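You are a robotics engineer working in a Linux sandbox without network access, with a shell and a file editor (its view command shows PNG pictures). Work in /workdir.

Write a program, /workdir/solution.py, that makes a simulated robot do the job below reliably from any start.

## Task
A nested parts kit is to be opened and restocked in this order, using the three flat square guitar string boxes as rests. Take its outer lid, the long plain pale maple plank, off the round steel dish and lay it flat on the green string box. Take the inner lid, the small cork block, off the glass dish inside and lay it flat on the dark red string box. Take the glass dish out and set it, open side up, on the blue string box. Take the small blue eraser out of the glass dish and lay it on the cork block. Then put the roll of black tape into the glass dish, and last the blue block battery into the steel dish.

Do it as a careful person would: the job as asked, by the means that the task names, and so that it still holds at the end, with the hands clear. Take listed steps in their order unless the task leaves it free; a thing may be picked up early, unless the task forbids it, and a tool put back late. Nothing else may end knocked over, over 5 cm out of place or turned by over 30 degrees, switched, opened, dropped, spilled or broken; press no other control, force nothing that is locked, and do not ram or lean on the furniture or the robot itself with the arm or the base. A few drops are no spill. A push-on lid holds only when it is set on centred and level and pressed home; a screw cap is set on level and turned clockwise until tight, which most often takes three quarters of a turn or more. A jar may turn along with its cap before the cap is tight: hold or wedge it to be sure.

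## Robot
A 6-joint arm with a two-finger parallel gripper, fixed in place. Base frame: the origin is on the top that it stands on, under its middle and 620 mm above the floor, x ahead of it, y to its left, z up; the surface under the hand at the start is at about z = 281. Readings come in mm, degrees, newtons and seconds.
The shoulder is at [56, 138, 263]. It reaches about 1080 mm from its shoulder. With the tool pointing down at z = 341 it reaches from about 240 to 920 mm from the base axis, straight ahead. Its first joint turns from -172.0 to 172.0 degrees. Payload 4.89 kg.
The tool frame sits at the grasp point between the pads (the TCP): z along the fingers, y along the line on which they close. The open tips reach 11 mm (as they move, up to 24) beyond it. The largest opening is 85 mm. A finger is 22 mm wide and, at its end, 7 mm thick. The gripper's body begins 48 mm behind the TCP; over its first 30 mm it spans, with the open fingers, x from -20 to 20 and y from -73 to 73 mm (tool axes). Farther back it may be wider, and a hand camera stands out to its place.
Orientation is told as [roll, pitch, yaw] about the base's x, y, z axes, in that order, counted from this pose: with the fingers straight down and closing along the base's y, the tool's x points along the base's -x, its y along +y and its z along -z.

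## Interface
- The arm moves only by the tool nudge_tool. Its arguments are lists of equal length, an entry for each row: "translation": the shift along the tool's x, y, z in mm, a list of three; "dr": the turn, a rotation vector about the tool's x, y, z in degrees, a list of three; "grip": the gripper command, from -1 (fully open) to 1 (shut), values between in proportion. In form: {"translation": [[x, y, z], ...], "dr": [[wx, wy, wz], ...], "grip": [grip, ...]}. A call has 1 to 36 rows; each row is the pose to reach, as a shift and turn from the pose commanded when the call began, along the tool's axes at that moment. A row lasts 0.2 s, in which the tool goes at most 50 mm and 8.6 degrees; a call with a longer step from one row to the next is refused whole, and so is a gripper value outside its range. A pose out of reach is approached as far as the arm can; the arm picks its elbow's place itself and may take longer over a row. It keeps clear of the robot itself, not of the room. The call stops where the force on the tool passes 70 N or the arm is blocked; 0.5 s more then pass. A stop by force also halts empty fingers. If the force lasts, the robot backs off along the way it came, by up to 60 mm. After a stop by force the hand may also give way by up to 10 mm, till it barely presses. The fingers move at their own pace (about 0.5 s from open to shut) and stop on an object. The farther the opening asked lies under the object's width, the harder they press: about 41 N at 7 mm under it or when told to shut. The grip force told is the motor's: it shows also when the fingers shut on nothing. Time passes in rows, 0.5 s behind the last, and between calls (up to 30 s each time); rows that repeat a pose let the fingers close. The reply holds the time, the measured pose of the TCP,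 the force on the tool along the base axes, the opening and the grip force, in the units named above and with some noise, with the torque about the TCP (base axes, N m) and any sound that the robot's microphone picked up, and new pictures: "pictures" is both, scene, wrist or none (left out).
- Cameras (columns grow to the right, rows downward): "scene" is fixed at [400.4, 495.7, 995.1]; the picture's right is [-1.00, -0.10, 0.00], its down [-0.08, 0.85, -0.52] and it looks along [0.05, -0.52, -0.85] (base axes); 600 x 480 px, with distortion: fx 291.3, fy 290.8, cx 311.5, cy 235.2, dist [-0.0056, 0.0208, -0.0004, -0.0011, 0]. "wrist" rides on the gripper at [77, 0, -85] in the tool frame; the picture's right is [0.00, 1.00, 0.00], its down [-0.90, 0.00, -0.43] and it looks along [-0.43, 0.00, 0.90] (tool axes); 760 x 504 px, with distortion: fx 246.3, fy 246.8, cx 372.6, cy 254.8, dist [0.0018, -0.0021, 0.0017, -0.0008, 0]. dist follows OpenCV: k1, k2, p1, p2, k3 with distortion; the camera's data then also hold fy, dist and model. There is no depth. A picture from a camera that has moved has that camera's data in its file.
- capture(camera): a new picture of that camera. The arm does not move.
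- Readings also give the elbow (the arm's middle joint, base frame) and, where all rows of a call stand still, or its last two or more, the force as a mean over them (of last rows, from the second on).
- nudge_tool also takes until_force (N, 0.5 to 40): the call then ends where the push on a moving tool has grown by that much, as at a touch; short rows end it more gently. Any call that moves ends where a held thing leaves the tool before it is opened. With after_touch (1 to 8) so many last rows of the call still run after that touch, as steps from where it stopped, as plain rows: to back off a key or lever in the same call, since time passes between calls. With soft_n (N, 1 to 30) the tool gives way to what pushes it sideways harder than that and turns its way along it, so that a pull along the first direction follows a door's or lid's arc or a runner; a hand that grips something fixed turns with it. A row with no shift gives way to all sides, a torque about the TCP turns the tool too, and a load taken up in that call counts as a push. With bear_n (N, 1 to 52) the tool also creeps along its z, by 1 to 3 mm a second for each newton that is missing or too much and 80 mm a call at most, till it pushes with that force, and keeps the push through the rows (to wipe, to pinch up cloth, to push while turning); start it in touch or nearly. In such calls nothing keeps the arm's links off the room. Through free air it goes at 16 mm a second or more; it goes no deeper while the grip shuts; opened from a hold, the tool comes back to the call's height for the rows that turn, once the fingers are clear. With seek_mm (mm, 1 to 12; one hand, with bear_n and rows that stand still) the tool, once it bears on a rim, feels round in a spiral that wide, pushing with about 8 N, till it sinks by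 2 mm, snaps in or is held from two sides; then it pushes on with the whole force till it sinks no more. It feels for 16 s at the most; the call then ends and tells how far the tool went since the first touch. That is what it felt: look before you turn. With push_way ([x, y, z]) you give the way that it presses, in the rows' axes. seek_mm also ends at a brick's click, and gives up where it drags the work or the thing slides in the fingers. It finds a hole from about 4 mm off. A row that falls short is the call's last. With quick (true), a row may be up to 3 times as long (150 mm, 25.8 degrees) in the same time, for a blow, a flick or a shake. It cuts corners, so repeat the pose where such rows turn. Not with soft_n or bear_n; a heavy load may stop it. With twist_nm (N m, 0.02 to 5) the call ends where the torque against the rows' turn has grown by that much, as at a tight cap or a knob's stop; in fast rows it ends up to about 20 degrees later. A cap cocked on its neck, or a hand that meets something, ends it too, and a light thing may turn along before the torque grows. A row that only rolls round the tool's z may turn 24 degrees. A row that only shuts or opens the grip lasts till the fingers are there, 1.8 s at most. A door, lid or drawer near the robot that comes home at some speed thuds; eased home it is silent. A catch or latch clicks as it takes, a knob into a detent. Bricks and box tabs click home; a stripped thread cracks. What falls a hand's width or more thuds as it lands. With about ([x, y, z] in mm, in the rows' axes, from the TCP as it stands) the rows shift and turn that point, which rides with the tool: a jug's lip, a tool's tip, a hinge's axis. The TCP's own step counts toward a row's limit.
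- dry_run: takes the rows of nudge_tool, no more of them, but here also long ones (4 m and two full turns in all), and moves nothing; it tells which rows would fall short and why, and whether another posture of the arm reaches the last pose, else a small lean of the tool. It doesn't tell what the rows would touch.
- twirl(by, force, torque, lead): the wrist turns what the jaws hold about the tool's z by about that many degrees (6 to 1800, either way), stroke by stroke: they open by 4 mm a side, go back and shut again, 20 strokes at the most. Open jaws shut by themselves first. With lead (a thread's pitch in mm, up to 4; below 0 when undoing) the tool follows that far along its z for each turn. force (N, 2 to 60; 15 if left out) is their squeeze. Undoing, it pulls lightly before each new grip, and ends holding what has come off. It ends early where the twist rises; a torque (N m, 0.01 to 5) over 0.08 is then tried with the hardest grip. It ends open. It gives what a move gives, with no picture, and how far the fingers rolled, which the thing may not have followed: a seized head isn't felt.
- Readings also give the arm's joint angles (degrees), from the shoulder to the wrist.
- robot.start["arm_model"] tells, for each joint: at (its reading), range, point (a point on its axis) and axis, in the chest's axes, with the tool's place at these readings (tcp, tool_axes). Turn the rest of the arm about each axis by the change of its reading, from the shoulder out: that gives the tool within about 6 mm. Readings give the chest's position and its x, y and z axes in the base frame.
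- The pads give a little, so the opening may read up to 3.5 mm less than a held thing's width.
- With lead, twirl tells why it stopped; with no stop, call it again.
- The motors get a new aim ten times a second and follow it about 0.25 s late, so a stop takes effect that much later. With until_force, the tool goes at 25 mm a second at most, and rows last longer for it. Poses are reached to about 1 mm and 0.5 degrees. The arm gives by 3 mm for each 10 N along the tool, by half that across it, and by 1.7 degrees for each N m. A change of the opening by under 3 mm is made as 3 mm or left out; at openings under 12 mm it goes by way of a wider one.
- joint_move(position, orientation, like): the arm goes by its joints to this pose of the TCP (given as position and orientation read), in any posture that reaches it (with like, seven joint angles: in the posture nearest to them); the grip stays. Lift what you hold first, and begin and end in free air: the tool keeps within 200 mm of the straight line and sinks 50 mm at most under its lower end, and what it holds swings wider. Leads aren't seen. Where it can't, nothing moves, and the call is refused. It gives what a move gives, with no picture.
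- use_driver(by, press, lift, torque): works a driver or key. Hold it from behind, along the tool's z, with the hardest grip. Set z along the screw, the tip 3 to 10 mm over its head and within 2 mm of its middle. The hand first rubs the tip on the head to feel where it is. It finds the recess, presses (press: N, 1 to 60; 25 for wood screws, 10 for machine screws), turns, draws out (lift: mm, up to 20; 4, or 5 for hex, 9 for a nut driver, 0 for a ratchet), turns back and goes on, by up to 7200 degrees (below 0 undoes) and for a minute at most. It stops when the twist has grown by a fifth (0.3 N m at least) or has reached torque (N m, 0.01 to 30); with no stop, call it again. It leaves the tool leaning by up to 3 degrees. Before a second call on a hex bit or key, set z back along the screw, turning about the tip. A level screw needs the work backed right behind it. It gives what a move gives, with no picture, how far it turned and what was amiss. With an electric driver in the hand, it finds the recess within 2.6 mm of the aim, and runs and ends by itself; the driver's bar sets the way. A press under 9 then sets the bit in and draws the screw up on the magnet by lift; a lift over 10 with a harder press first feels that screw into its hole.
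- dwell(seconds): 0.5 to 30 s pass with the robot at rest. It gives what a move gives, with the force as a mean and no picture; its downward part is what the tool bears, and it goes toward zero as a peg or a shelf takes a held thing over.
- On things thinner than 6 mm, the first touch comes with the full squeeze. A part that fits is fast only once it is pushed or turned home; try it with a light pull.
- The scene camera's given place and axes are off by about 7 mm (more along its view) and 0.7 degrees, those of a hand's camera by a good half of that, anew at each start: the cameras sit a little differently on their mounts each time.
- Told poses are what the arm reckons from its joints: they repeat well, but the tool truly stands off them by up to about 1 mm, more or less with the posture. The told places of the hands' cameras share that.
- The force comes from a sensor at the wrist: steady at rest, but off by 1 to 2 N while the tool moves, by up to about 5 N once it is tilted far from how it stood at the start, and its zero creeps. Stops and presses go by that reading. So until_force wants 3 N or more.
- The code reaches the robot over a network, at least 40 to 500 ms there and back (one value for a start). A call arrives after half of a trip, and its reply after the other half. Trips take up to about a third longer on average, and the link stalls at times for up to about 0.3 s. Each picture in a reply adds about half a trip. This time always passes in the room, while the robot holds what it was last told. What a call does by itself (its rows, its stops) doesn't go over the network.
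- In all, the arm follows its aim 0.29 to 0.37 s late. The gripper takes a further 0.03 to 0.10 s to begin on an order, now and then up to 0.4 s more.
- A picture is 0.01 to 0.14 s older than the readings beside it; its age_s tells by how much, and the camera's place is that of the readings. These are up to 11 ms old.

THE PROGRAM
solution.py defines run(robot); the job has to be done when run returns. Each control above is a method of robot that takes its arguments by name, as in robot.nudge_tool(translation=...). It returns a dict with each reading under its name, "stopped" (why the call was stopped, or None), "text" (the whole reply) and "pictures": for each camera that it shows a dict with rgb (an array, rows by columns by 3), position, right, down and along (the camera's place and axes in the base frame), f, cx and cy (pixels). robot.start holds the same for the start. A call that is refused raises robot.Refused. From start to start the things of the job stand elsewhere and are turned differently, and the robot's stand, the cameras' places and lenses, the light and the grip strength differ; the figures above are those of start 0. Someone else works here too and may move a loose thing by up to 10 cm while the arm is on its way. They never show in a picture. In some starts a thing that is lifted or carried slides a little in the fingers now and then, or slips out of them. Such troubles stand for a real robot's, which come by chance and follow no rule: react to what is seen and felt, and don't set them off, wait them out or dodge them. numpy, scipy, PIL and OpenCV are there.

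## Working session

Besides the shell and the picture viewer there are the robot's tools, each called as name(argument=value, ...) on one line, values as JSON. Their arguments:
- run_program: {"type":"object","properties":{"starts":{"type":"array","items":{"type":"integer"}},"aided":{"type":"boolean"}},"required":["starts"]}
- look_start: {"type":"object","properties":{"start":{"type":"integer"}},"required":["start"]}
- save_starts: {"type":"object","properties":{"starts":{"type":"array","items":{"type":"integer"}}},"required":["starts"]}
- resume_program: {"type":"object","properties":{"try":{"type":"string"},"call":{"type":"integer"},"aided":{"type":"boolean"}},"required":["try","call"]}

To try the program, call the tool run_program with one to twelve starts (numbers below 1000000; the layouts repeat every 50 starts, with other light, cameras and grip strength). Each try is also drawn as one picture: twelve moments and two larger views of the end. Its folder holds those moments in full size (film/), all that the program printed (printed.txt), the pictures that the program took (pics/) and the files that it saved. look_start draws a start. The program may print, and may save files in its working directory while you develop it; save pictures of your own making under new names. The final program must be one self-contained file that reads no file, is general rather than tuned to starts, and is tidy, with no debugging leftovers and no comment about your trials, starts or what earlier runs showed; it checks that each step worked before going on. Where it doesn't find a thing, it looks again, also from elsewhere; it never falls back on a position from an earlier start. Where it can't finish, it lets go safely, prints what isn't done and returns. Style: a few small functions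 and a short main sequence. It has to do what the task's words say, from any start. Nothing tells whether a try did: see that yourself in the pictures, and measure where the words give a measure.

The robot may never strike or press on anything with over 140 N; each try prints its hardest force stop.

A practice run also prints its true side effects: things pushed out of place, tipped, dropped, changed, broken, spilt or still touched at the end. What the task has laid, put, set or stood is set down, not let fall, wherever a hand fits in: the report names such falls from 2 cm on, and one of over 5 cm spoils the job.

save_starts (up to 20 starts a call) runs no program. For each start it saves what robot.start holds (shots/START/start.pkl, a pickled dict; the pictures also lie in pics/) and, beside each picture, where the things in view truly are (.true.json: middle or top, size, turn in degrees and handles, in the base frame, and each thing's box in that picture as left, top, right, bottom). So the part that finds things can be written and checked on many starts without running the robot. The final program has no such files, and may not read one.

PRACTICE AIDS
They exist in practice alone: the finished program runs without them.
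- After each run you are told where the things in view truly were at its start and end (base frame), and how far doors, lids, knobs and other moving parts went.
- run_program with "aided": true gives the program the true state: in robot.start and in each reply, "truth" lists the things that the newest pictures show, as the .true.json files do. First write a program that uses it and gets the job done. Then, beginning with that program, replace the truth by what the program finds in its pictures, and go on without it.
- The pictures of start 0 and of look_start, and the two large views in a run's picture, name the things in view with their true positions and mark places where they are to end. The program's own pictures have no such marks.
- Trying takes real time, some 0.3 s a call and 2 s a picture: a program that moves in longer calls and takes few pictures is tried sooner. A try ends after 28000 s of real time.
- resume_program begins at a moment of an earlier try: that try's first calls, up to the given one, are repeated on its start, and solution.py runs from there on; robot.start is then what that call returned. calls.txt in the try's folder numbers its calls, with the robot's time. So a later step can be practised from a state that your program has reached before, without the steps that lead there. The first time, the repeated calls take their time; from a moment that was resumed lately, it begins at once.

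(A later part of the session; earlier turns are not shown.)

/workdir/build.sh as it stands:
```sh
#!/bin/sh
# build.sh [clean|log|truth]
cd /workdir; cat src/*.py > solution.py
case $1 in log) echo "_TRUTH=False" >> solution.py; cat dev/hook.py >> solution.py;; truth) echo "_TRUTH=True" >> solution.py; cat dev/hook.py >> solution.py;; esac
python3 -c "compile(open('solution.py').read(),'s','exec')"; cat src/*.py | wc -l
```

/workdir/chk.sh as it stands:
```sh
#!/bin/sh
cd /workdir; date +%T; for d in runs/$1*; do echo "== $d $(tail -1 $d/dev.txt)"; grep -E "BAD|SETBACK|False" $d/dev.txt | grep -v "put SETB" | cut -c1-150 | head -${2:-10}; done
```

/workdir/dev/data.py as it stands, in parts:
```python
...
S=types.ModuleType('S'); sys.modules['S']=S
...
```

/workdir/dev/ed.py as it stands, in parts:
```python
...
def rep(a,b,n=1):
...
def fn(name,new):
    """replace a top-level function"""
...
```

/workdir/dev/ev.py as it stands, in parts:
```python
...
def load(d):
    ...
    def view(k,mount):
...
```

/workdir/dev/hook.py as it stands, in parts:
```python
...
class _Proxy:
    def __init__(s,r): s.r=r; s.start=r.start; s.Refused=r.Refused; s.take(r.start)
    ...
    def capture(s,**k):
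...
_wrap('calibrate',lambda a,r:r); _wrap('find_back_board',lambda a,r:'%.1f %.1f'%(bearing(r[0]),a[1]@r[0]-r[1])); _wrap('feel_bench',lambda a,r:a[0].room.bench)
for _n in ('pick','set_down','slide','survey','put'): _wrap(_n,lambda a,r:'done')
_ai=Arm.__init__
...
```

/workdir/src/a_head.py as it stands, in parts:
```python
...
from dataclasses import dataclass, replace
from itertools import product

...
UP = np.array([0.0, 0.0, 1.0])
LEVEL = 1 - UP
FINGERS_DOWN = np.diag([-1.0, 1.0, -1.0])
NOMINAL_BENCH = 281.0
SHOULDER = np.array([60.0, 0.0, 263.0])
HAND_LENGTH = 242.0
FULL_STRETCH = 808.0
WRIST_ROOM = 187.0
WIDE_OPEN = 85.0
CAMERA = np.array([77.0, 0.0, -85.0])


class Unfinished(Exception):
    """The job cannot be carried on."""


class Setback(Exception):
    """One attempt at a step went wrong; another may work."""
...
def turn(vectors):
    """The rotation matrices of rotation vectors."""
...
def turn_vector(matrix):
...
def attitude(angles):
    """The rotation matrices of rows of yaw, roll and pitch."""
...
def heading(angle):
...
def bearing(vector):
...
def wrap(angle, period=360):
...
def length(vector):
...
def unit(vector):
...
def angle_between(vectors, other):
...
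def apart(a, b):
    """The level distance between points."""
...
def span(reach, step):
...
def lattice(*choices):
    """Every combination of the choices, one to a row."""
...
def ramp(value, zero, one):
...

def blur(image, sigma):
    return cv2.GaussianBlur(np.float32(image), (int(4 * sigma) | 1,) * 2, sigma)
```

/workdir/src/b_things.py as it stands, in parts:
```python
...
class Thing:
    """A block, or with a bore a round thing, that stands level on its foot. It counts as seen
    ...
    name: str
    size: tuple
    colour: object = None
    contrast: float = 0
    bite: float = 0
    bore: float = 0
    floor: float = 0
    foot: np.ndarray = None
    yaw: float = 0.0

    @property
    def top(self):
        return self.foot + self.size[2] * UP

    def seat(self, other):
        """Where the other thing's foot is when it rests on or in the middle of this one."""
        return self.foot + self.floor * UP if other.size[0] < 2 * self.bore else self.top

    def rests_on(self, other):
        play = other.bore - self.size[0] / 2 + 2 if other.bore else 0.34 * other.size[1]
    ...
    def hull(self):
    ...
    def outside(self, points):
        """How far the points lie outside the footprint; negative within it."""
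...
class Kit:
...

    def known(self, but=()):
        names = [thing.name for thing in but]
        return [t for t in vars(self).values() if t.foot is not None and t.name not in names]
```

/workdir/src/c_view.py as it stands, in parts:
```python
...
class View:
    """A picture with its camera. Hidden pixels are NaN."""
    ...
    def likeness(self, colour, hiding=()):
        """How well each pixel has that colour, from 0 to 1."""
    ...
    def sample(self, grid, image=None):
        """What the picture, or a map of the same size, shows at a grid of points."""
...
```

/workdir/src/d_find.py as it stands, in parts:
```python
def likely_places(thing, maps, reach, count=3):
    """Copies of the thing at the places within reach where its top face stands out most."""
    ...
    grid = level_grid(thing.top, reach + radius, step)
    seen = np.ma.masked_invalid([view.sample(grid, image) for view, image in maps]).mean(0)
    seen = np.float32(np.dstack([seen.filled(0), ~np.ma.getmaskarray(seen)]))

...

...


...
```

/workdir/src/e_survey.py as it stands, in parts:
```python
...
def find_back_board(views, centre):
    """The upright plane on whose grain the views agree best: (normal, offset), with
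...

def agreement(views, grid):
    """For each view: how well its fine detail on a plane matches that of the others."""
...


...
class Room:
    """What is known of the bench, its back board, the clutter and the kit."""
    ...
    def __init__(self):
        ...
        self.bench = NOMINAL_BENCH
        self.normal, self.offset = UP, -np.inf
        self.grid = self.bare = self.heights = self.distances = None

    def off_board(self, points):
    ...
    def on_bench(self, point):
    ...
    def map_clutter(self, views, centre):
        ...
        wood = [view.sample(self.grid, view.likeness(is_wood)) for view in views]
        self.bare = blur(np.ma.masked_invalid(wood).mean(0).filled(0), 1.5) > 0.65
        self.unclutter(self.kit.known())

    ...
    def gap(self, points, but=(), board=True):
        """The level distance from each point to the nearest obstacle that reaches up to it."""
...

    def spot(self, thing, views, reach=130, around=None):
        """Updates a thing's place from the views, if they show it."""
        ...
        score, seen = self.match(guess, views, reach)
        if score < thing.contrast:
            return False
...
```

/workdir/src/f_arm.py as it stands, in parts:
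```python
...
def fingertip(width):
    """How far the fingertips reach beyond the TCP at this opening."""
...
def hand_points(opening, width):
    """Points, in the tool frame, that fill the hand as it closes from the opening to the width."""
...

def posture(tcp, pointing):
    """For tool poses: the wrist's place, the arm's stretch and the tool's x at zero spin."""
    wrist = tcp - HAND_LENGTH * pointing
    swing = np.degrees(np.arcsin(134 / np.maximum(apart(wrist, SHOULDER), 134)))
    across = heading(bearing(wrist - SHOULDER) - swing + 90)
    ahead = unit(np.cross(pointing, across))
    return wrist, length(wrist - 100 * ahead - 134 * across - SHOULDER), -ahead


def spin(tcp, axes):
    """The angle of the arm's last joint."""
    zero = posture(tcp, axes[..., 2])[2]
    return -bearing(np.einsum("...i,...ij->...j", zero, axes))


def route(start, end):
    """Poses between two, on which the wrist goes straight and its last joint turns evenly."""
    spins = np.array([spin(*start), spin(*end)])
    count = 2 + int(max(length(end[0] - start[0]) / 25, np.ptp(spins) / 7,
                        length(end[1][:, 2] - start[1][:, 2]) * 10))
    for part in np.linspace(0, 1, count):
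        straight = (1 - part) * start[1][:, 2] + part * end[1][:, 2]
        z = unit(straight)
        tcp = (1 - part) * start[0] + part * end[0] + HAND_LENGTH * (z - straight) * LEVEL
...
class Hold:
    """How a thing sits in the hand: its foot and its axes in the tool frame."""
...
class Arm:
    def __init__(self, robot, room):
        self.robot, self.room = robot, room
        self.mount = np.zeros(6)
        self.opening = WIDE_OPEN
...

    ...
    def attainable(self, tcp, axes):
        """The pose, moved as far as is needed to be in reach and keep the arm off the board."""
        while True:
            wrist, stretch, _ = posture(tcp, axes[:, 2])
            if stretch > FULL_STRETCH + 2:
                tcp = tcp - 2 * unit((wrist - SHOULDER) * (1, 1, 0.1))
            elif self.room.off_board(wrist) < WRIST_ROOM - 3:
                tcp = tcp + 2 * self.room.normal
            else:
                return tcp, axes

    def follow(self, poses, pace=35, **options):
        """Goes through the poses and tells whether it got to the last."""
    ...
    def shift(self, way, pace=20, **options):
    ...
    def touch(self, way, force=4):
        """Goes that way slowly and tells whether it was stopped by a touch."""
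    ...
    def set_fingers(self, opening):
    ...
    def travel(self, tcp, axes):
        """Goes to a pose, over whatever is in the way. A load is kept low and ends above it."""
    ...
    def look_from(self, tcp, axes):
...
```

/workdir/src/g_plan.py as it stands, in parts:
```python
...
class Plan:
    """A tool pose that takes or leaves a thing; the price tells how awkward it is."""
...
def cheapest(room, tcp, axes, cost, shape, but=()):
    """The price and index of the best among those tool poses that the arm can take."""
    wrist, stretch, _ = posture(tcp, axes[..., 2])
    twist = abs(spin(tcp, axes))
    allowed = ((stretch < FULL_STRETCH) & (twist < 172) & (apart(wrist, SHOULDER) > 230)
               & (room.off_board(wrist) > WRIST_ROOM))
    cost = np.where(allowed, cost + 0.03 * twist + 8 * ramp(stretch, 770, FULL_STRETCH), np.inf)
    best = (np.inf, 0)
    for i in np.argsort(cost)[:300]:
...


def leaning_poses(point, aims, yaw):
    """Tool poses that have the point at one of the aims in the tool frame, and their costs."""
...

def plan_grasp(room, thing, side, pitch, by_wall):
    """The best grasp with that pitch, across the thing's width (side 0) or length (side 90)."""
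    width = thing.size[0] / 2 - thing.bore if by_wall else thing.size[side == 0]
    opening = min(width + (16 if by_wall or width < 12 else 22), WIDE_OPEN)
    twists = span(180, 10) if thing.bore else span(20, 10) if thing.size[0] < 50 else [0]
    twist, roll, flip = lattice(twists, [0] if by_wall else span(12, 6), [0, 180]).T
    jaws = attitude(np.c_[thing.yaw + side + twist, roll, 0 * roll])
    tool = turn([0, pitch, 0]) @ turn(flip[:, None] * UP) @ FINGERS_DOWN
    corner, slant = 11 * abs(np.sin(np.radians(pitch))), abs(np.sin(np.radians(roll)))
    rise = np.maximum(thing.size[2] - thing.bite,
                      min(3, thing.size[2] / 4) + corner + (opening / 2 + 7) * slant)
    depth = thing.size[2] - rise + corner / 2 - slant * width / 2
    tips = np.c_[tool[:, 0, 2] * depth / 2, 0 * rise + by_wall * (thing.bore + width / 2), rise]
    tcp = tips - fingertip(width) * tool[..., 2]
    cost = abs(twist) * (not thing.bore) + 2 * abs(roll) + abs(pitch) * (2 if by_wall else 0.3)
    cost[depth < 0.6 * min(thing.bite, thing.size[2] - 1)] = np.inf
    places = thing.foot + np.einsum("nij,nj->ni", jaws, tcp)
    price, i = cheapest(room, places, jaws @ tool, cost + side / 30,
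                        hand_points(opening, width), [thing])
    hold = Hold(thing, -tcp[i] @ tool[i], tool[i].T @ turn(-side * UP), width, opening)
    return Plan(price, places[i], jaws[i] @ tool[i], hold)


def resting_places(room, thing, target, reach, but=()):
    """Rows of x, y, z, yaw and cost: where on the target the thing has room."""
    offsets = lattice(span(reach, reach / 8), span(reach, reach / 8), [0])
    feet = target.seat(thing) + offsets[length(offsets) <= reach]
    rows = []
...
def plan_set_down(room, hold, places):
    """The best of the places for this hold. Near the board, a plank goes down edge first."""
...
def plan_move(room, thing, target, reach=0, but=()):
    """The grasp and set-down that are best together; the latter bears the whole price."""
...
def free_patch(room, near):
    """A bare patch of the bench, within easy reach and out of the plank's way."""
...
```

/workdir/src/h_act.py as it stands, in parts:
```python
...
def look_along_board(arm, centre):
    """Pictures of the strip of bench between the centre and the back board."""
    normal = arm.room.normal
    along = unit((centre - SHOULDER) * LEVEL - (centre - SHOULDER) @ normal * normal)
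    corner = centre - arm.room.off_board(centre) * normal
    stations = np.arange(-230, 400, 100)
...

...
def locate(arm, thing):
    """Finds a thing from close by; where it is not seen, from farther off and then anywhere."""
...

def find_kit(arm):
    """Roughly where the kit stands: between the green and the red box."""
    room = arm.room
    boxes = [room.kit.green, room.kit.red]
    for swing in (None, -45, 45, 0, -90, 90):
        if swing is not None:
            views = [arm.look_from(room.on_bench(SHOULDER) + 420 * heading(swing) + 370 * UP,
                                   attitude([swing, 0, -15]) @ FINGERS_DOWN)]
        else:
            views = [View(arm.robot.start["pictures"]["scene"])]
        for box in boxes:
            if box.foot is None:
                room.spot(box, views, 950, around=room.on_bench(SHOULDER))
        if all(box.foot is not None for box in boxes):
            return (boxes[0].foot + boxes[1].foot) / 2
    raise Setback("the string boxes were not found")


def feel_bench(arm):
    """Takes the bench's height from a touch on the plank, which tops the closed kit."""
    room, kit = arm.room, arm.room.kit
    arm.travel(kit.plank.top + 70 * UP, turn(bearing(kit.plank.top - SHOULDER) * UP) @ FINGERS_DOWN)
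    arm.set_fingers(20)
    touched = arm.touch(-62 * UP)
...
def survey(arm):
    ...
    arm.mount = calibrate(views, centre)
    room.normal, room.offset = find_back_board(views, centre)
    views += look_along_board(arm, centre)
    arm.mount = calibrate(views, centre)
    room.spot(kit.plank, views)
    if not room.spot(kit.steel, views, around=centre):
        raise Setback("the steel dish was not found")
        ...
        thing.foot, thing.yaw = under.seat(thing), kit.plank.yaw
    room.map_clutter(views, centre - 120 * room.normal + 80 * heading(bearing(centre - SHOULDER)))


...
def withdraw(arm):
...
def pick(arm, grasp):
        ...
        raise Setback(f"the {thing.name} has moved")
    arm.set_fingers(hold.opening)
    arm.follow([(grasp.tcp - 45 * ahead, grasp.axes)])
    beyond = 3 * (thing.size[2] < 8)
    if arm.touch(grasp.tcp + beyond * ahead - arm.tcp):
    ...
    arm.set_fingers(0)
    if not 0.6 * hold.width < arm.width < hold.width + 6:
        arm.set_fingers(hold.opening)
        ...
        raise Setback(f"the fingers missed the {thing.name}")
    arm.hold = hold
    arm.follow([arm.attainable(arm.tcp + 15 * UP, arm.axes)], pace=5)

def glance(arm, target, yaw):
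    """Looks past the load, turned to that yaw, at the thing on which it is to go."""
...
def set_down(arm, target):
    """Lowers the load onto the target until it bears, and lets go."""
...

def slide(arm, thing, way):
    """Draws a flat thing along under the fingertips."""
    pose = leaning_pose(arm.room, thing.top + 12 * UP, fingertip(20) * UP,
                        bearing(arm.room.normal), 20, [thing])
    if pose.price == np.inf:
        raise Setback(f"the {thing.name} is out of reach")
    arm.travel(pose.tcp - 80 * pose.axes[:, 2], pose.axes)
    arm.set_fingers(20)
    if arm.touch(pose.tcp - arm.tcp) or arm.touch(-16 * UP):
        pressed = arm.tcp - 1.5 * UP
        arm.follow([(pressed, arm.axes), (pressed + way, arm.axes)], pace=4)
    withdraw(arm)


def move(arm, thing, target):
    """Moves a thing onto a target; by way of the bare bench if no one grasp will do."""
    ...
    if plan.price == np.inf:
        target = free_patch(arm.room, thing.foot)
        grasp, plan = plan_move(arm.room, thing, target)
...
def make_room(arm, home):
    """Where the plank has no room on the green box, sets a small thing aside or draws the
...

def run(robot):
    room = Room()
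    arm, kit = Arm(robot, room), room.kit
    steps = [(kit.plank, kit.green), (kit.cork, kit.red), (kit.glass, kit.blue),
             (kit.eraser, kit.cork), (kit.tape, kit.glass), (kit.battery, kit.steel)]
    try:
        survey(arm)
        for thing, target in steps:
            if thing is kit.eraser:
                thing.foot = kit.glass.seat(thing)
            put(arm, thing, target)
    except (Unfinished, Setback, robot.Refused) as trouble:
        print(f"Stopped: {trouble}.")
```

```bash
cd /workdir/dev && cat moves.py | head -20 && cat > e1.py <<'E'
from ed import *
rep("WRIST_ROOM = 187.0\n","WRIST_ROOM = 187.0\nUPPER_ARM_ROOM = 56.0\n")
rep('''def agreement(views, grid):''','''def find_bench_end(views, origin, along, normal):
    """How far along the bench's wood begins, seen from the origin."""
    ahead, aside = np.meshgrid(np.arange(100, 420), np.arange(-60, 200, 4))
    grid = origin + ahead[..., None] * along + aside[..., None] * normal
    wood = mean_seen([view.sample(grid, view.likeness(is_wood)) for view in views]).filled(0)
    return origin @ along + ahead[0, ndimage.gaussian_filter1d(wood.mean(0), 5, order=1).argmax()]


def agreement(views, grid):''')
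rep('''def blur(image, sigma):''','''def mean_seen(samples):
    """The mean over the views that show each point, masked where none does."""
    return np.ma.masked_invalid(samples).mean(0)


def blur(image, sigma):''')
rep("np.ma.masked_invalid([view.sample(grid, image) for view, image in maps]).mean(0)","mean_seen([view.sample(grid, image) for view, image in maps])")
rep("np.ma.masked_invalid(wood).mean(0).filled(0)","mean_seen(wood).filled(0)")
E
python3 e1.py; cat ev.py; cat > t8.py <<'E'
from data import *
for d in sorted(glob.glob('../runs/01[12]*')):
    P=pickle.load(open(d+'/dev.pkl','rb')); sp=[s for s in P['spots'] if len(s['views'])==20]
    if not sp: continue
    s=sp[0]; vs=[]
    for i in s['views']:
        p,h,T=P['views'][i]; vs.append(S.View(dict(p,rgb=cv2.imread(f'{d}/v{i:03d}.png')[:,:,::-1]),s['mount'],h))
    b,n,o=P['room'][:3]; al=np.cross(n,S.UP); org=S.SHOULDER*S.LEVEL+b*S.UP
    print(d,S.bearing(n),[round(S.find_bench_end(v,org,al,n),1) for v in (vs,vs[:6],vs[6:])])
E
python3 t8.py; sed -i 's/011/012/' moves.py; python3 moves.py 012
```

```text
import pickle,sys,glob,numpy as np
for d in sorted(sum([glob.glob('/workdir/runs/'+a+'*') for a in sys.argv[1:]],[])):
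    D=pickle.load(open(d+'/dev.pkl','rb')); last={}; o=[]
    for k,(p,h,T) in sorted(D['views'].items()):
        for n,t in T.items():
            if 'spare' in n: continue
            c=np.array(t['centre'])
            if n in last and np.linalg.norm(c-last[n][1])>8: o.append('%s@%d:%.0f%s'%(n[:9],k,np.linalg.norm((c-last[n][1])[:2]),'^' if len(h)>6 else ''))
            last[n]=(k,c)
    print(d[-12:],*o)
from data import *
import collections,copy
from multiprocessing import Pool
def load(d):
    D=pickle.load(open(d+'/dev.pkl','rb')); C={}
    def view(k,mount):
        if k not in C:
            p,h,T=D['views'][k]; C[k]=S.View(dict(p,rgb=cv2.imread(f'{d}/v{k:03d}.png')[:,:,::-1]),mount,h)
        C[k].remount(mount); return C[k]
    return D,view
def setup(D,s):
    room=S.Room(); room.bench=s['bench']; room.grid=None if s['state']['glass'][1] is None else 1
    for k,(size,foot,yaw) in s['state'].items():
        t=getattr(room.kit,k); t.foot=None if foot is None else foot.copy(); t.yaw=yaw
        if max(size)<50 and 48 not in size: t.size=size
    th=[t for t in vars(room.kit).values() if t.name==s['name']][0]
    if s.get('around') is not None: th.foot=s['around']
    return room,th
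def work(d):
    D,view=load(d); out=[]
    for s in D['spots']:
        if not s['truth'] or (NAME and not any(n in s['name'] for n in NAME.split(','))) or None in s['views']: continue
        room,th=setup(D,s); t=s['truth']; tf=np.array([*t['centre'][:2],t['foot_top_z'][0]])
        vs=[view(k,s['mount']) for k in s['views']]; t0=time.time()
        sc,f=room.match(th,vs,s['reach']); e=f.foot-tf
        ey=0 if th.bore else S.wrap(f.yaw-t['yaw'],90 if th.size[0]==th.size[1] else 180)
        t1=time.time()-t0; fs=0
        if os.environ.get('FP') and len(vs)<3:
            tr=S.replace(th,foot=tf,yaw=t['yaw']); h=tr.hull(); h=h.mean(0)+1.15*(h-h.mean(0)); ws=[copy.copy(v) for v in vs]
            for w in ws: w.colour=w.hide(w.colour.copy(),[h])
            fs=room.match(th,ws,230)[0]
        out.append((d[-11:],s['call'],th.name,min(len(vs),3),sc,e,ey,f.size,t['tilt'],t1,fs))
    return out
NAME=sys.argv[1].strip('-') if len(sys.argv)>1 else ''
if __name__=='__main__':
    cv2.setNumThreads(1)
    ds=sorted(sum([glob.glob('/workdir/runs/'+a+'*') for a in sys.argv[2:]],[]))
    with Pool(2) as p: R=sum(p.map(work,ds,1),[])
    G=collections.defaultdict(list)
    for r in R:
        if np.hypot(*r[5][:2])>4 or abs(r[5][2])>3 or abs(r[6])>10: print('BAD',*r[:4],'%.2f'%r[4],r[5],'%.0f'%r[6],*r[7:9])
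        else: G[r[2:4]].append(r)
    for k,g in sorted(G.items()):
        sc=[r[4] for r in g]; lo=g[int(np.argmin(sc))]; e=[np.hypot(*r[5][:2]) for r in g]
        print('%-12s %d n%-3d score min %.2f (%s %d) med %.2f  err mean %.1f max %.1f yaw %.1f  t %.1f FP %.2f'%(*k,len(g),min(sc),*lo[:2],np.median(sc),np.mean(e),max(e),max(abs(r[6]) for r in g),np.mean([r[9] for r in g]),max(r[10] for r in g)))
../runs/011_start0 90.0 [np.float64(239.0), np.float64(239.0), np.float64(238.0)]
../runs/011_start1 90.0 [np.float64(240.0), np.float64(240.0), np.float64(240.0)]
../runs/011_start26 135.0 [np.float64(238.4), np.float64(239.4), np.float64(238.4)]
../runs/011_start27 90.0 [np.float64(239.0), np.float64(239.0), np.float64(239.0)]
../runs/011_start33 90.0 [np.float64(238.0), np.float64(238.0), np.float64(239.0)]
../runs/011_start8 0.0 [np.float64(238.0), np.float64(238.0), np.float64(238.0)]
../runs/012_start12 90.5 [np.float64(241.0), np.float64(241.0), np.float64(240.0)]
../runs/012_start18 0.0 [np.float64(240.0), np.float64(240.0), np.float64(240.0)]
../runs/012_start23 90.0 [np.float64(239.0), np.float64(239.0), np.float64(239.0)]
../runs/012_start28 90.0 [np.float64(241.0), np.float64(242.0), np.float64(241.0)]
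../runs/012_start29 90.0 [np.float64(240.0), np.float64(240.0), np.float64(240.0)]
../runs/012_start3 0.0 [np.float64(239.0), np.float64(239.0), np.float64(239.0)]
../runs/012_start34 90.0 [np.float64(240.0), np.float64(240.0), np.float64(240.0)]
../runs/012_start4 90.0 [np.float64(238.0), np.float64(238.0), np.float64(238.0)]
../runs/012_start5 90.0 [np.float64(241.0), np.float64(241.0), np.float64(240.0)]
../runs/012_start6 90.0 [np.float64(240.0), np.float64(240.0), np.float64(240.0)]
/012_start12 maple bla@60:61^ maple bla@68:133 cork sand@83:130^ cork sand@91:75 glass dis@106:178^ blue fret@106:179^ glass dis@114:85 blue fret@114:85 blue fret@130:345^ blue fret@138:77 black ins@153:340^ black ins@161:77 block bat@177:221^ block bat@185:48
/012_start15
/012_start18 maple bla@60:125^ maple bla@68:133 cork sand@83:212^ cork sand@91:76 glass dis@106:255^ blue fret@106:254^ glass dis@114:88 blue fret@114:88 blue fret@130:292^ blue fret@138:78 black ins@161:402 black ins@172:280^ black ins@180:78 block bat@195:365^ block bat@203:19
s/012_start2
/012_start23 maple bla@60:195^ maple bla@68:110 cork sand@83:236^ cork sand@91:62 glass dis@106:267^ blue fret@106:267^ glass dis@114:87 blue fret@114:86 blue fret@130:270^ blue fret@138:56 black ins@160:145 black ins@171:419^ black ins@179:79 block bat@194:262^ block bat@202:87
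/012_start28 maple bla@60:68^ maple bla@68:130 cork sand@83:214^ cork sand@91:50 glass dis@106:251^ blue fret@106:251^ glass dis@114:88 blue fret@114:88 blue fret@130:170^ blue fret@138:32 black ins@159:175 black ins@170:373^ black ins@178:80 block bat@194:170^ block bat@202:78
/012_start29 maple bla@60:78^ maple bla@68:134 cork sand@83:218^ cork sand@91:80 glass dis@106:155^ blue fret@106:153^ glass dis@114:88 blue fret@114:87 blue fret@130:351^ blue fret@138:77 black ins@159:81 black ins@170:339^ black ins@178:81
s/012_start3 maple bla@60:61^ maple bla@68:134 cork sand@83:204^ cork sand@91:18 glass dis@106:157^ blue fret@106:156^ glass dis@114:87 blue fret@114:87 blue fret@130:280^ blue fret@138:18 black ins@154:280^ black ins@162:79 block bat@177:276^ block bat@185:23
/012_start34 maple bla@60:84^ maple bla@68:117 cork sand@83:233^ cork sand@91:53 glass dis@106:193^ blue fret@106:192^ glass dis@114:86 blue fret@114:86 blue fret@130:189^ blue fret@138:52 black ins@154:396^ black ins@162:74
s/012_start4 maple bla@60:186^ maple bla@68:115 cork sand@83:204^ cork sand@91:78 glass dis@106:241^ blue fret@106:240^ glass dis@114:86 blue fret@114:86 blue fret@131:204 blue fret@146:180^ blue fret@154:76 black ins@170:383 black ins@185:116^ black ins@193:80 block bat@209:294^ block bat@217:37
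s/012_start5 maple bla@60:133^ maple bla@68:125 cork sand@83:211^ cork sand@91:79 glass dis@106:306^ blue fret@106:305^ glass dis@114:88 blue fret@114:88 blue fret@130:426^ blue fret@138:78 black ins@153:524^ black ins@161:70 block bat@177:379^ block bat@185:18
s/012_start6 maple bla@60:118^ maple bla@68:133 cork sand@83:234^ cork sand@91:56 glass dis@106:125^ blue fret@106:124^ glass dis@114:87 blue fret@114:88 blue fret@130:285^ blue fret@138:53 black ins@160:126 black ins@171:323^ black ins@179:82 block bat@196:509^ block bat@204:139
```

```bash
cd /workdir/dev && cat > e2.py <<'E'
from ed import *
rep('''SHOULDER = np.array([60.0, 0.0, 263.0])
HAND_LENGTH = 242.0
''','''SHOULDER = np.array([60.0, 0.0, 263.0])
UPPER_ARM, FOREARM, SIDE_OFFSET, WRIST_LINK, HAND_LENGTH = 425.0, 392.0, 134.0, 100.0, 242.0
''')
fn('posture','''
def posture(tcp, pointing):
    """For tool poses: the wrist's place, the shoulder's axis and the tool's x at zero spin."""
    wrist = tcp - HAND_LENGTH * pointing
    swing = np.degrees(np.arcsin(SIDE_OFFSET / np.maximum(apart(wrist, SHOULDER), SIDE_OFFSET)))
    across = heading(bearing(wrist - SHOULDER) - swing + 90)
    return wrist, across, unit(np.cross(across, pointing))


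def overreach(room, tcp, pointing):
    """By about how much tool poses lie too far out: beyond the arm's length, or so far that
    the upper arm would come down on the bench's end."""
    wrist, across, back = posture(tcp, pointing)
    root = SHOULDER + SIDE_OFFSET * across
    way = wrist + WRIST_LINK * back - root
    stretch = length(way)
    bend = (UPPER_ARM ** 2 + stretch ** 2 - FOREARM ** 2) / (2 * UPPER_ARM * stretch)
    rise = np.arcsin(way[..., 2] / stretch) + np.arccos(bend.clip(-1, 1))
    rise = np.arctan2(np.sin(rise), np.cos(rise) * (np.cross(across, UP) @ room.along))
    clearance = ((room.end - root @ room.along) * np.sin(rise)
                 - (room.bench - SHOULDER[2]) * np.cos(rise))
    return np.maximum(stretch - FULL_STRETCH, 1.5 * (UPPER_ARM_ROOM - clearance))
''')
rep('''        while True:
            wrist, stretch, _ = posture(tcp, axes[:, 2])
            if stretch > FULL_STRETCH + 2:
                tcp = tcp - 2 * unit((wrist - SHOULDER) * (1, 1, 0.1))
            elif self.room.off_board(wrist) < WRIST_ROOM - 3:
                tcp = tcp + 2 * self.room.normal
            else:
                return tcp, axes
''','''        for _ in range(300):
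            wrist = tcp - HAND_LENGTH * axes[:, 2]
            if overreach(self.room, tcp, axes[:, 2]) > 1:
                tcp = tcp - 2 * unit((wrist - SHOULDER) * (1, 1, 0.1))
            elif self.room.off_board(wrist) < WRIST_ROOM - 3:
                tcp = tcp + 2 * self.room.normal
            else:
                return tcp, axes
        raise Setback("the arm cannot get there")
''')
rep('''    wrist, stretch, _ = posture(tcp, axes[..., 2])
    twist = abs(spin(tcp, axes))
    allowed = ((stretch < FULL_STRETCH) & (twist < 172) & (apart(wrist, SHOULDER) > 230)
               & (room.off_board(wrist) > WRIST_ROOM))
    cost = np.where(allowed, cost + 0.03 * twist + 8 * ramp(stretch, 770, FULL_STRETCH), np.inf)
''','''    wrist, excess = tcp - HAND_LENGTH * axes[..., 2], overreach(room, tcp, axes[..., 2])
    twist = abs(spin(tcp, axes))
    allowed = ((excess < 0) & (twist < 172) & (apart(wrist, SHOULDER) > 230)
               & (room.off_board(wrist) > WRIST_ROOM))
    cost = np.where(allowed, cost + 0.03 * twist + 8 * ramp(excess, -38, 0), np.inf)
''')
rep('''        self.normal, self.offset = UP, -np.inf
''','''        self.normal, self.offset = UP, -np.inf
        self.along, self.end = heading(0), 1000.0
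''')
rep('''    normal = arm.room.normal
    along = unit((centre - SHOULDER) * LEVEL - (centre - SHOULDER) @ normal * normal)
''','''    normal, along = arm.room.normal, arm.room.along
''')
rep('''    room.normal, room.offset = find_back_board(views, centre)
''','''    room.normal, room.offset = find_back_board(views, centre)
    outward = (centre - SHOULDER) * LEVEL
    room.along = unit(outward - outward @ room.normal * room.normal)
    room.end = find_bench_end(views, room.on_bench(SHOULDER), room.along, room.normal)
''')
fn('plan_grasp','''
def plan_grasp(room, thing, side, pitch, by_wall):
    """The best grasp with that pitch, across the thing's width (side 0) or length (side 90).
    Fingers that lean far out may stay shy of their full depth."""
    width = thing.size[0] / 2 - thing.bore if by_wall else thing.size[side == 0]
    opening = min(width + (16 if by_wall or width < 12 else 22), WIDE_OPEN)
    twists = span(180, 10) if thing.bore else span(25, 5) if thing.size[0] < 50 else [0]
    twist, roll, flip, shy = lattice(twists, [0] if by_wall else span(12, 6), [0, 180],
                                     np.arange(0, 0.8, 0.08) if abs(pitch) > 45 else [0]).T
    jaws = attitude(np.c_[thing.yaw + side + twist, roll, 0 * roll])
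    tool = turn([0, pitch, 0]) @ turn(flip[:, None] * UP) @ FINGERS_DOWN
    corner, slant = 11 * abs(np.sin(np.radians(pitch))), abs(np.sin(np.radians(roll)))
    rise = np.maximum(thing.size[2] - thing.bite,
                      min(3, thing.size[2] / 4) + corner + (opening / 2 + 7) * slant)
    depth = thing.size[2] - rise + corner / 2 - slant * width / 2
    tips = np.c_[tool[:, 0, 2] * depth / 2, 0 * rise + by_wall * (thing.bore + width / 2), rise]
    tcp = tips - (fingertip(width) + shy * depth)[:, None] * tool[..., 2]
    cost = (abs(twist) * (not thing.bore) + 2 * abs(roll) + abs(pitch) * (2 if by_wall else 0.3)
            + 20 * shy + 100 * shy ** 2 + side / 30)
    cost[depth < 0.6 * min(thing.bite, thing.size[2] - 1)] = np.inf
    for failed in thing.failed_grasps:
        cost += 20 * ramp(length(turn_vector(failed.T @ jaws @ tool)), 30, 0)
    places = thing.foot + np.einsum("nij,nj->ni", jaws, tcp)
    price, i = cheapest(room, places, jaws @ tool, cost, hand_points(opening, width), [thing])
    hold = Hold(thing, -tcp[i] @ tool[i], tool[i].T @ turn(-side * UP), width, opening)
    return Plan(price, places[i], jaws[i] @ tool[i], hold)
''')
rep('''    yaw: float = 0.0

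''','''    yaw: float = 0.0
    failed_grasps: tuple = ()

''')
rep('''    arm.set_fingers(hold.opening)
    arm.follow([(grasp.tcp - 45 * ahead, grasp.axes)])
''','''    thing.failed_grasps += (grasp.axes,)
    arm.set_fingers(hold.opening)
    arm.follow([(grasp.tcp - 45 * ahead, grasp.axes)])
''')
rep('''    arm.hold = hold
''','''    arm.hold, thing.failed_grasps = hold, ()
''')
rep('''    def spot(self, thing, views, reach=130, around=None):''','''    def spot(self, thing, views, reach=130, around=None, doubt=1.0):''')
rep("if score < thing.contrast:","if score < doubt * thing.contrast:")
fn('find_kit','''
def find_kit(arm):
    """Roughly where the kit stands: between the green and the red box. Until both are seen,
    the hand only turns about, above the bench and high up."""
    room, home = arm.room, arm.tcp
    boxes = [room.kit.green, room.kit.red]
    view = View(arm.robot.capture(camera="scene")["pictures"]["scene"])
    for yaw in (0, -60, 60, -120, 120, 0, None):
        middle = view.eye + view.axes[:, 2] * (room.bench - view.eye[2]) / view.axes[2, 2]
        found = [box.foot for box in boxes
                 if box.foot is not None or room.spot(box, [view], 650, middle, doubt=1.7)]
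        if len(found) == 2:
            return np.mean(found, 0)
        if yaw is not None:
            place = np.mean([home, home, *found], 0) * LEVEL + home[2] * UP
            view = arm.look_from(place, turn((bearing(place - SHOULDER) + yaw) * UP) @ FINGERS_DOWN)
    raise Setback("the string boxes were not found")
''')
fn('slide','''
def slide(arm, thing, way):
    """Draws a flat thing along under the fingertips."""
    tcp, axes, cost = leaning_poses(thing.top + 12 * UP, [fingertip(20) * UP], bearing(way))
    price, i = cheapest(arm.room, tcp, axes, cost, hand_points(20, 20), [thing])
    if price == np.inf:
        raise Setback(f"the {thing.name} is out of reach")
    arm.travel(tcp[i] - 80 * axes[i, :, 2], axes[i])
    arm.set_fingers(20)
    if arm.touch(tcp[i] - arm.tcp) or arm.touch(-16 * UP):
        pressed = arm.tcp - 1.5 * UP
        arm.follow([(pressed, arm.axes), arm.attainable(pressed + way, arm.axes)], pace=4)
    withdraw(arm)
''')
rep('''    room, kit = arm.room, arm.room.kit
    centre = find_kit(arm)
''','''    room = arm.room = Room()
    kit, centre = room.kit, find_kit(arm)
''')
fn('put','''
def insist(arm, action, attempts):
    """Repeats an action until it reports success."""
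    for _ in range(attempts):
        try:
            if action():
                return True
        except (Setback, arm.robot.Refused) as setback:
            print(f"Setback: {setback}.")
    return False


def work_at(arm, thing, target):
    """Looks whether the thing rests on its target; if not, makes one move toward that."""
    room = arm.room
    if arm.hold:
        set_down(arm, target if arm.hold.thing is thing else free_patch(room, arm.tcp))
    views = locate(arm, thing)
    if target.foot is None or (apart(thing.foot, target.foot) < 60 and not room.spot(target, views)):
        locate(arm, target)
    if thing.rests_on(target):
        return True
    if thing is not room.kit.plank or not make_room(arm):
        move(arm, thing, target)
    return False
''')
E
python3 e2.py; grep -n "home" ../src/h_act.py
```

```text
58:    room, home = arm.room, arm.tcp
68:            place = np.mean([home, home, *found], 0) * LEVEL + home[2] * UP
210:def make_room(arm, home):
212:    box out a little from its home. Tells whether it did."""
217:    leeway = max(0, 40 - apart(kit.green.foot, home))
```

```bash
cd /workdir/dev && cat > e3.py <<'E'
from ed import *
rep('''class Unfinished(Exception):
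    """The job cannot be carried on."""


''','')
rep("from itertools import product","from itertools import dropwhile, product")
rep('''    def known(self, but=()):''','''    def steps(self):
        """What is to go onto or into what, in that order."""
        return [(self.plank, self.green), (self.cork, self.red), (self.glass, self.blue),
                (self.eraser, self.cork), (self.tape, self.glass), (self.battery, self.steel)]

    def known(self, but=()):''')
rep('''        self.grid = self.bare''','''        self.leeway = 40.0
        self.grid = self.bare''')
rep('''    def __init__(self, robot, room):
        self.robot, self.room = robot, room
''','''    def __init__(self, robot):
        self.robot, self.room = robot, Room()
''')
fn('free_patch','''
def free_patch(room, thing):
    """A bare patch of the bench for the thing, within easy reach and out of the plank's way."""
    points = np.float64(room.grid)
    handy = ((room.off_board(points) > WRIST_ROOM + 40) & (abs(apart(points, SHOULDER) - 600) < 210)
             & (apart(points, room.kit.green.foot) > 220))
    bare = ndimage.distance_transform_edt(np.pad(room.bare, 1))[1:-1, 1:-1] * room.CELL
    clear = np.minimum(room.gap(points + UP, [thing]), bare).clip(0, max(55, 0.55 * thing.size[0]))
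    merit = clear - 0.04 * apart(points, thing.foot)
    return Thing("bench", (20, 20, 0), foot=points[handy][merit[handy].argmax()])
''')
rep("target = free_patch(arm.room, thing.foot)","target = free_patch(arm.room, thing)")
fn('set_down','''
def let_go(arm):
    opening, arm.hold = arm.hold.parting, None
    arm.set_fingers(opening)
    withdraw(arm)


def set_down(arm, target):
    """Lowers the load onto the target until it bears, and lets go."""
    room, hold, thing = arm.room, arm.hold, arm.hold.thing
    for looked in (False, True):
        plan = plan_set_down(room, hold, resting_places(room, thing, target, target.size[1] / 4))
        if plan.price == np.inf:
            raise Setback(f"there is no room for the {thing.name} on the {target.name}")
        if target.colour and not looked:
            glance(arm, target, plan.thing.yaw)
    arm.travel(plan.tcp, plan.axes)
    if not arm.touch(plan.tcp - 25 * UP - arm.tcp) or arm.tcp[2] > plan.tcp[2] + thing.bite + 4:
        arm.shift(25 * UP)
        raise Setback(f"the {thing.name} did not come to rest on the {target.name}")
    let_go(arm)
    thing.foot, thing.yaw = plan.thing.foot, plan.thing.yaw
''')
fn('make_room','''
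def make_room(arm):
    """Where the plank has no room on the green box, sets a small thing aside or draws the
    box out a little, within its leeway. Tells whether it did."""
    room, kit = arm.room, arm.room.kit
    locate(arm, kit.green)
    direct = plan_move(room, kit.plank, kit.green)[1]
    if direct.price < 55:
        return False
    for but, bother in (((), 15), ((kit.tape, kit.battery), 25)):
        plan = plan_move(room, kit.plank, kit.green, room.leeway, but)[1]
        if plan.price - 0.5 * room.leeway + bother < min(direct.price, 100):
            break
    else:
        return False
    for thing in but:
        if thing.foot is not None and plan.thing.outside(thing.hull()).min() < 12:
            locate(arm, thing)
            move(arm, thing, free_patch(room, thing))
            return True
    before, way = kit.green.foot, (plan.thing.foot - kit.green.foot) * LEVEL
    if min(length(way), room.leeway) < 8:
        return False
    slide(arm, kit.green, way * min(1, room.leeway / length(way)))
    locate(arm, kit.green)
    room.leeway = max(0, room.leeway - max(10, apart(before, kit.green.foot)))
    return True
''')
fn('insist','''
def insist(arm, action, *things, attempts=14):
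    """Repeats an action until it reports success, and tells whether it did."""
    for _ in range(attempts):
        try:
            if action(arm, *things):
                return True
        except (Setback, arm.robot.Refused) as setback:
            print(f"Setback: {setback}.")
    return False
''')
fn('work_at','''
def work_at(arm, thing, target):
    """Looks whether the thing rests on its target; if not, makes one move toward that."""
    room, kit = arm.room, arm.room.kit
    if arm.hold:
        set_down(arm, free_patch(room, arm.hold.thing))
        locate(arm, target)
    if thing is kit.eraser and thing.foot is None:
        thing.foot = kit.glass.seat(thing)
    views = locate(arm, thing)
    if target.foot is None or (apart(thing.foot, target.foot) < 60 and not room.spot(target, views)):
        locate(arm, target)
    if thing.rests_on(target):
        return True
    if thing is not kit.plank or not make_room(arm):
        move(arm, thing, target)
    return False


def stand_clear(arm):
    """Puts down what the hand still holds, on the bare bench if it can, and raises the hand."""
    try:
        if arm.hold:
            set_down(arm, free_patch(arm.room, arm.hold.thing))
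    finally:
        if arm.hold:
            arm.touch(-250 * UP)
            let_go(arm)
    return arm.follow([arm.attainable(arm.room.on_bench(arm.tcp) + 260 * UP, arm.axes)])
''')
fn('run','''
def run(robot):
    arm = Arm(robot)
    surveyed = insist(arm, survey, attempts=3)
    undone = steps = arm.room.kit.steps()
    if surveyed:
        undone = list(dropwhile(lambda step: insist(arm, work_at, *step), steps))
    if not undone:
        undone = [step for step in steps[:-1] if not insist(arm, work_at, *step, attempts=4)]
    insist(arm, stand_clear, attempts=2)
    for thing, target in undone:
        print(f"Not done: the {thing.name} was not seen to rest on the {target.name}.")
''')
rep('''80 * heading(bearing(centre - SHOULDER)))
''','''80 * room.along)
    return True
''')
E
python3 e3.py; cd ..; sed -i "s/'survey','put'/'survey'/" dev/hook.py; sed -i "s/^_ai=Arm/_wrap('work_at',lambda a,r:'%s %s'%(a[1].name,r)); _wrap('find_bench_end',lambda a,r:r)\n_ai=Arm/" dev/hook.py; sed -i 's/"BAD|SETBACK|False" $d\/dev.txt | grep -v "put SETB"/"BAD|work_at SETBACK|survey SETB|blocked" $d\/dev.txt | grep -v "^.1\\] spot.*True"/' chk.sh; cat chk.sh; tail -c 200 src/h_act.py | od -c | tail -3; ./build.sh log
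```

```text
#!/bin/sh
cd /workdir; date +%T; for d in runs/$1*; do echo "== $d $(tail -1 $d/dev.txt)"; grep -E "BAD|work_at SETBACK|survey SETB|blocked" $d/dev.txt | grep -v "^.1\] spot.*True" | cut -c1-150 | head -${2:-10}; done
0000260       o   n       t   h   e       {   t   a   r   g   e   t   .
0000300   n   a   m   e   }   .   "   )
0000310
1174Traceback (most recent call last):
  File "<string>", line 1, in <module>
    compile(open('solution.py').read(),'s','exec')
    ~~~~~~~^^^^^^^^^^^^^^^^^^^^^^^^^^^^^^^^^^^^^^^
  File "s", line 1175
    print(f"Not done: the {thing.name} was not seen to rest on the {target.name}.")_TRUTH=False
                                                                                   ^^^^^^
SyntaxError: invalid syntax
```

```bash
cd /workdir && echo >> src/h_act.py && sed -i 's/(?=\\n\\n\\n|\\Z)/(?=\\n\\n\\n|\\n\\Z)/' dev/ed.py && grep -n 'Z)' dev/ed.py && ./build.sh log && cd dev && cat > t9.py <<'E'
from data import *
import json
for i in (27,29,31,34,35,6,36,38):
    T={t['name']:t for c in ('scene','wrist') for t in json.load(open(f'/workdir/shots/{i}/pics/000_{c}.true.json'))['things']}
    r=S.Room(); k=r.kit; c=np.array([*T['steel parts dish']['centre'][:2],281]); a=T['kitchen scale']['yaw']-180
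    r.along=S.heading(a); r.normal=S.heading(a+90); r.offset=c@r.normal-345; r.end=c@r.along-440; k.steel.foot=c
    b=T['block battery']; k.battery.foot=np.array([*b['centre'][:2],281]); k.battery.yaw=b['yaw']; t=time.time()
    g,p=S.plan_move(r,k.battery,k.steel)
    if g.tcp is None: print(i,'none'); continue
    tip=g.tcp+S.fingertip(g.hold.width)*g.axes[:,2]; d=S.unit(g.axes[:,2]*S.LEVEL)
    print(i,b['yaw'],'%.0f %.0f'%(g.price,p.price),'w',g.hold.width,'lean %.0f'%S.angle_between(g.axes[:,2],-S.UP),'az %.0f'%S.bearing(d),'twist %.0f'%S.wrap(S.bearing(g.axes[:,1])-b['yaw'],90),'roll %.0f'%np.degrees(g.axes[2,1]),'tip beyond %.1f z %.1f'%((tip-k.battery.foot)@d,tip[2]-281),'%.1fs'%(time.time()-t))
E
python3 t9.py
```

```text
10:        s=open(f).read(); m=re.search(r'^def %s\(.*?(?=\n\n\n|\n\Z)'%name,s,re.S|re.M)
1175
27 62.0 50 64 w 26 lean 48 az -3 twist 25 roll 0 tip beyond 11.9 z 17.0 0.1s
29 51.0 113 115 w 26 lean 54 az -19 twist 20 roll 0 tip beyond -5.8 z 30.7 0.1s
31 none
34 -143.0 66 70 w 17 lean 54 az 17 twist -20 roll 0 tip beyond 4.7 z 23.1 0.1s
35 -98.0 59 60 w 26 lean 48 az 2 twist 10 roll 0 tip beyond 2.4 z 25.6 0.1s
6 -70.0 58 61 w 17 lean 42 az -38 twist 25 roll 6 tip beyond 10.0 z 16.9 0.1s
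36 -179.0 20 20 w 17 lean 36 az -4 twist -5 roll 0 tip beyond 9.2 z 17.0 0.1s
38 -82.0 13 13 w 17 lean 42 az -82 twist 0 roll 0 tip beyond 10.6 z 17.0 0.1s
```

```bash
cd /workdir/dev && cat > e4.py <<'E'
from ed import *
rep('''    twists = span(180, 10) if thing.bore else span(25, 5) if thing.size[0] < 50 else [0]
''','''    twists = span(180, 10) if thing.bore else span(np.interp(thing.size[0], [26, 36, 80], [45, 20, 0]), 5)
''')
rep("< arm.width < hold.width + 6:","< arm.width < hold.opening - 6:")
E
python3 e4.py; python3 t9.py; cd ..; ./build.sh log
```

```text
27 62.0 60 62 w 17 lean 48 az 27 twist -35 roll 0 tip beyond 10.0 z 18.7 0.2s
29 51.0 113 115 w 26 lean 54 az -19 twist 20 roll 0 tip beyond -5.8 z 30.7 0.1s
31 116.0 107 109 w 17 lean 54 az -19 twist -45 roll 0 tip beyond 0.5 z 26.2 0.1s
34 -143.0 66 70 w 17 lean 54 az 17 twist -20 roll 0 tip beyond 4.7 z 23.1 0.1s
35 -98.0 59 60 w 26 lean 48 az 2 twist 10 roll 0 tip beyond 2.4 z 25.6 0.1s
6 -70.0 55 58 w 17 lean 42 az -35 twist 35 roll 0 tip beyond 10.6 z 17.0 0.1s
36 -179.0 20 20 w 17 lean 36 az -4 twist -5 roll 0 tip beyond 9.2 z 17.0 0.1s
38 -82.0 13 13 w 17 lean 42 az -82 twist 0 roll 0 tip beyond 10.6 z 17.0 0.1s
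1175
```

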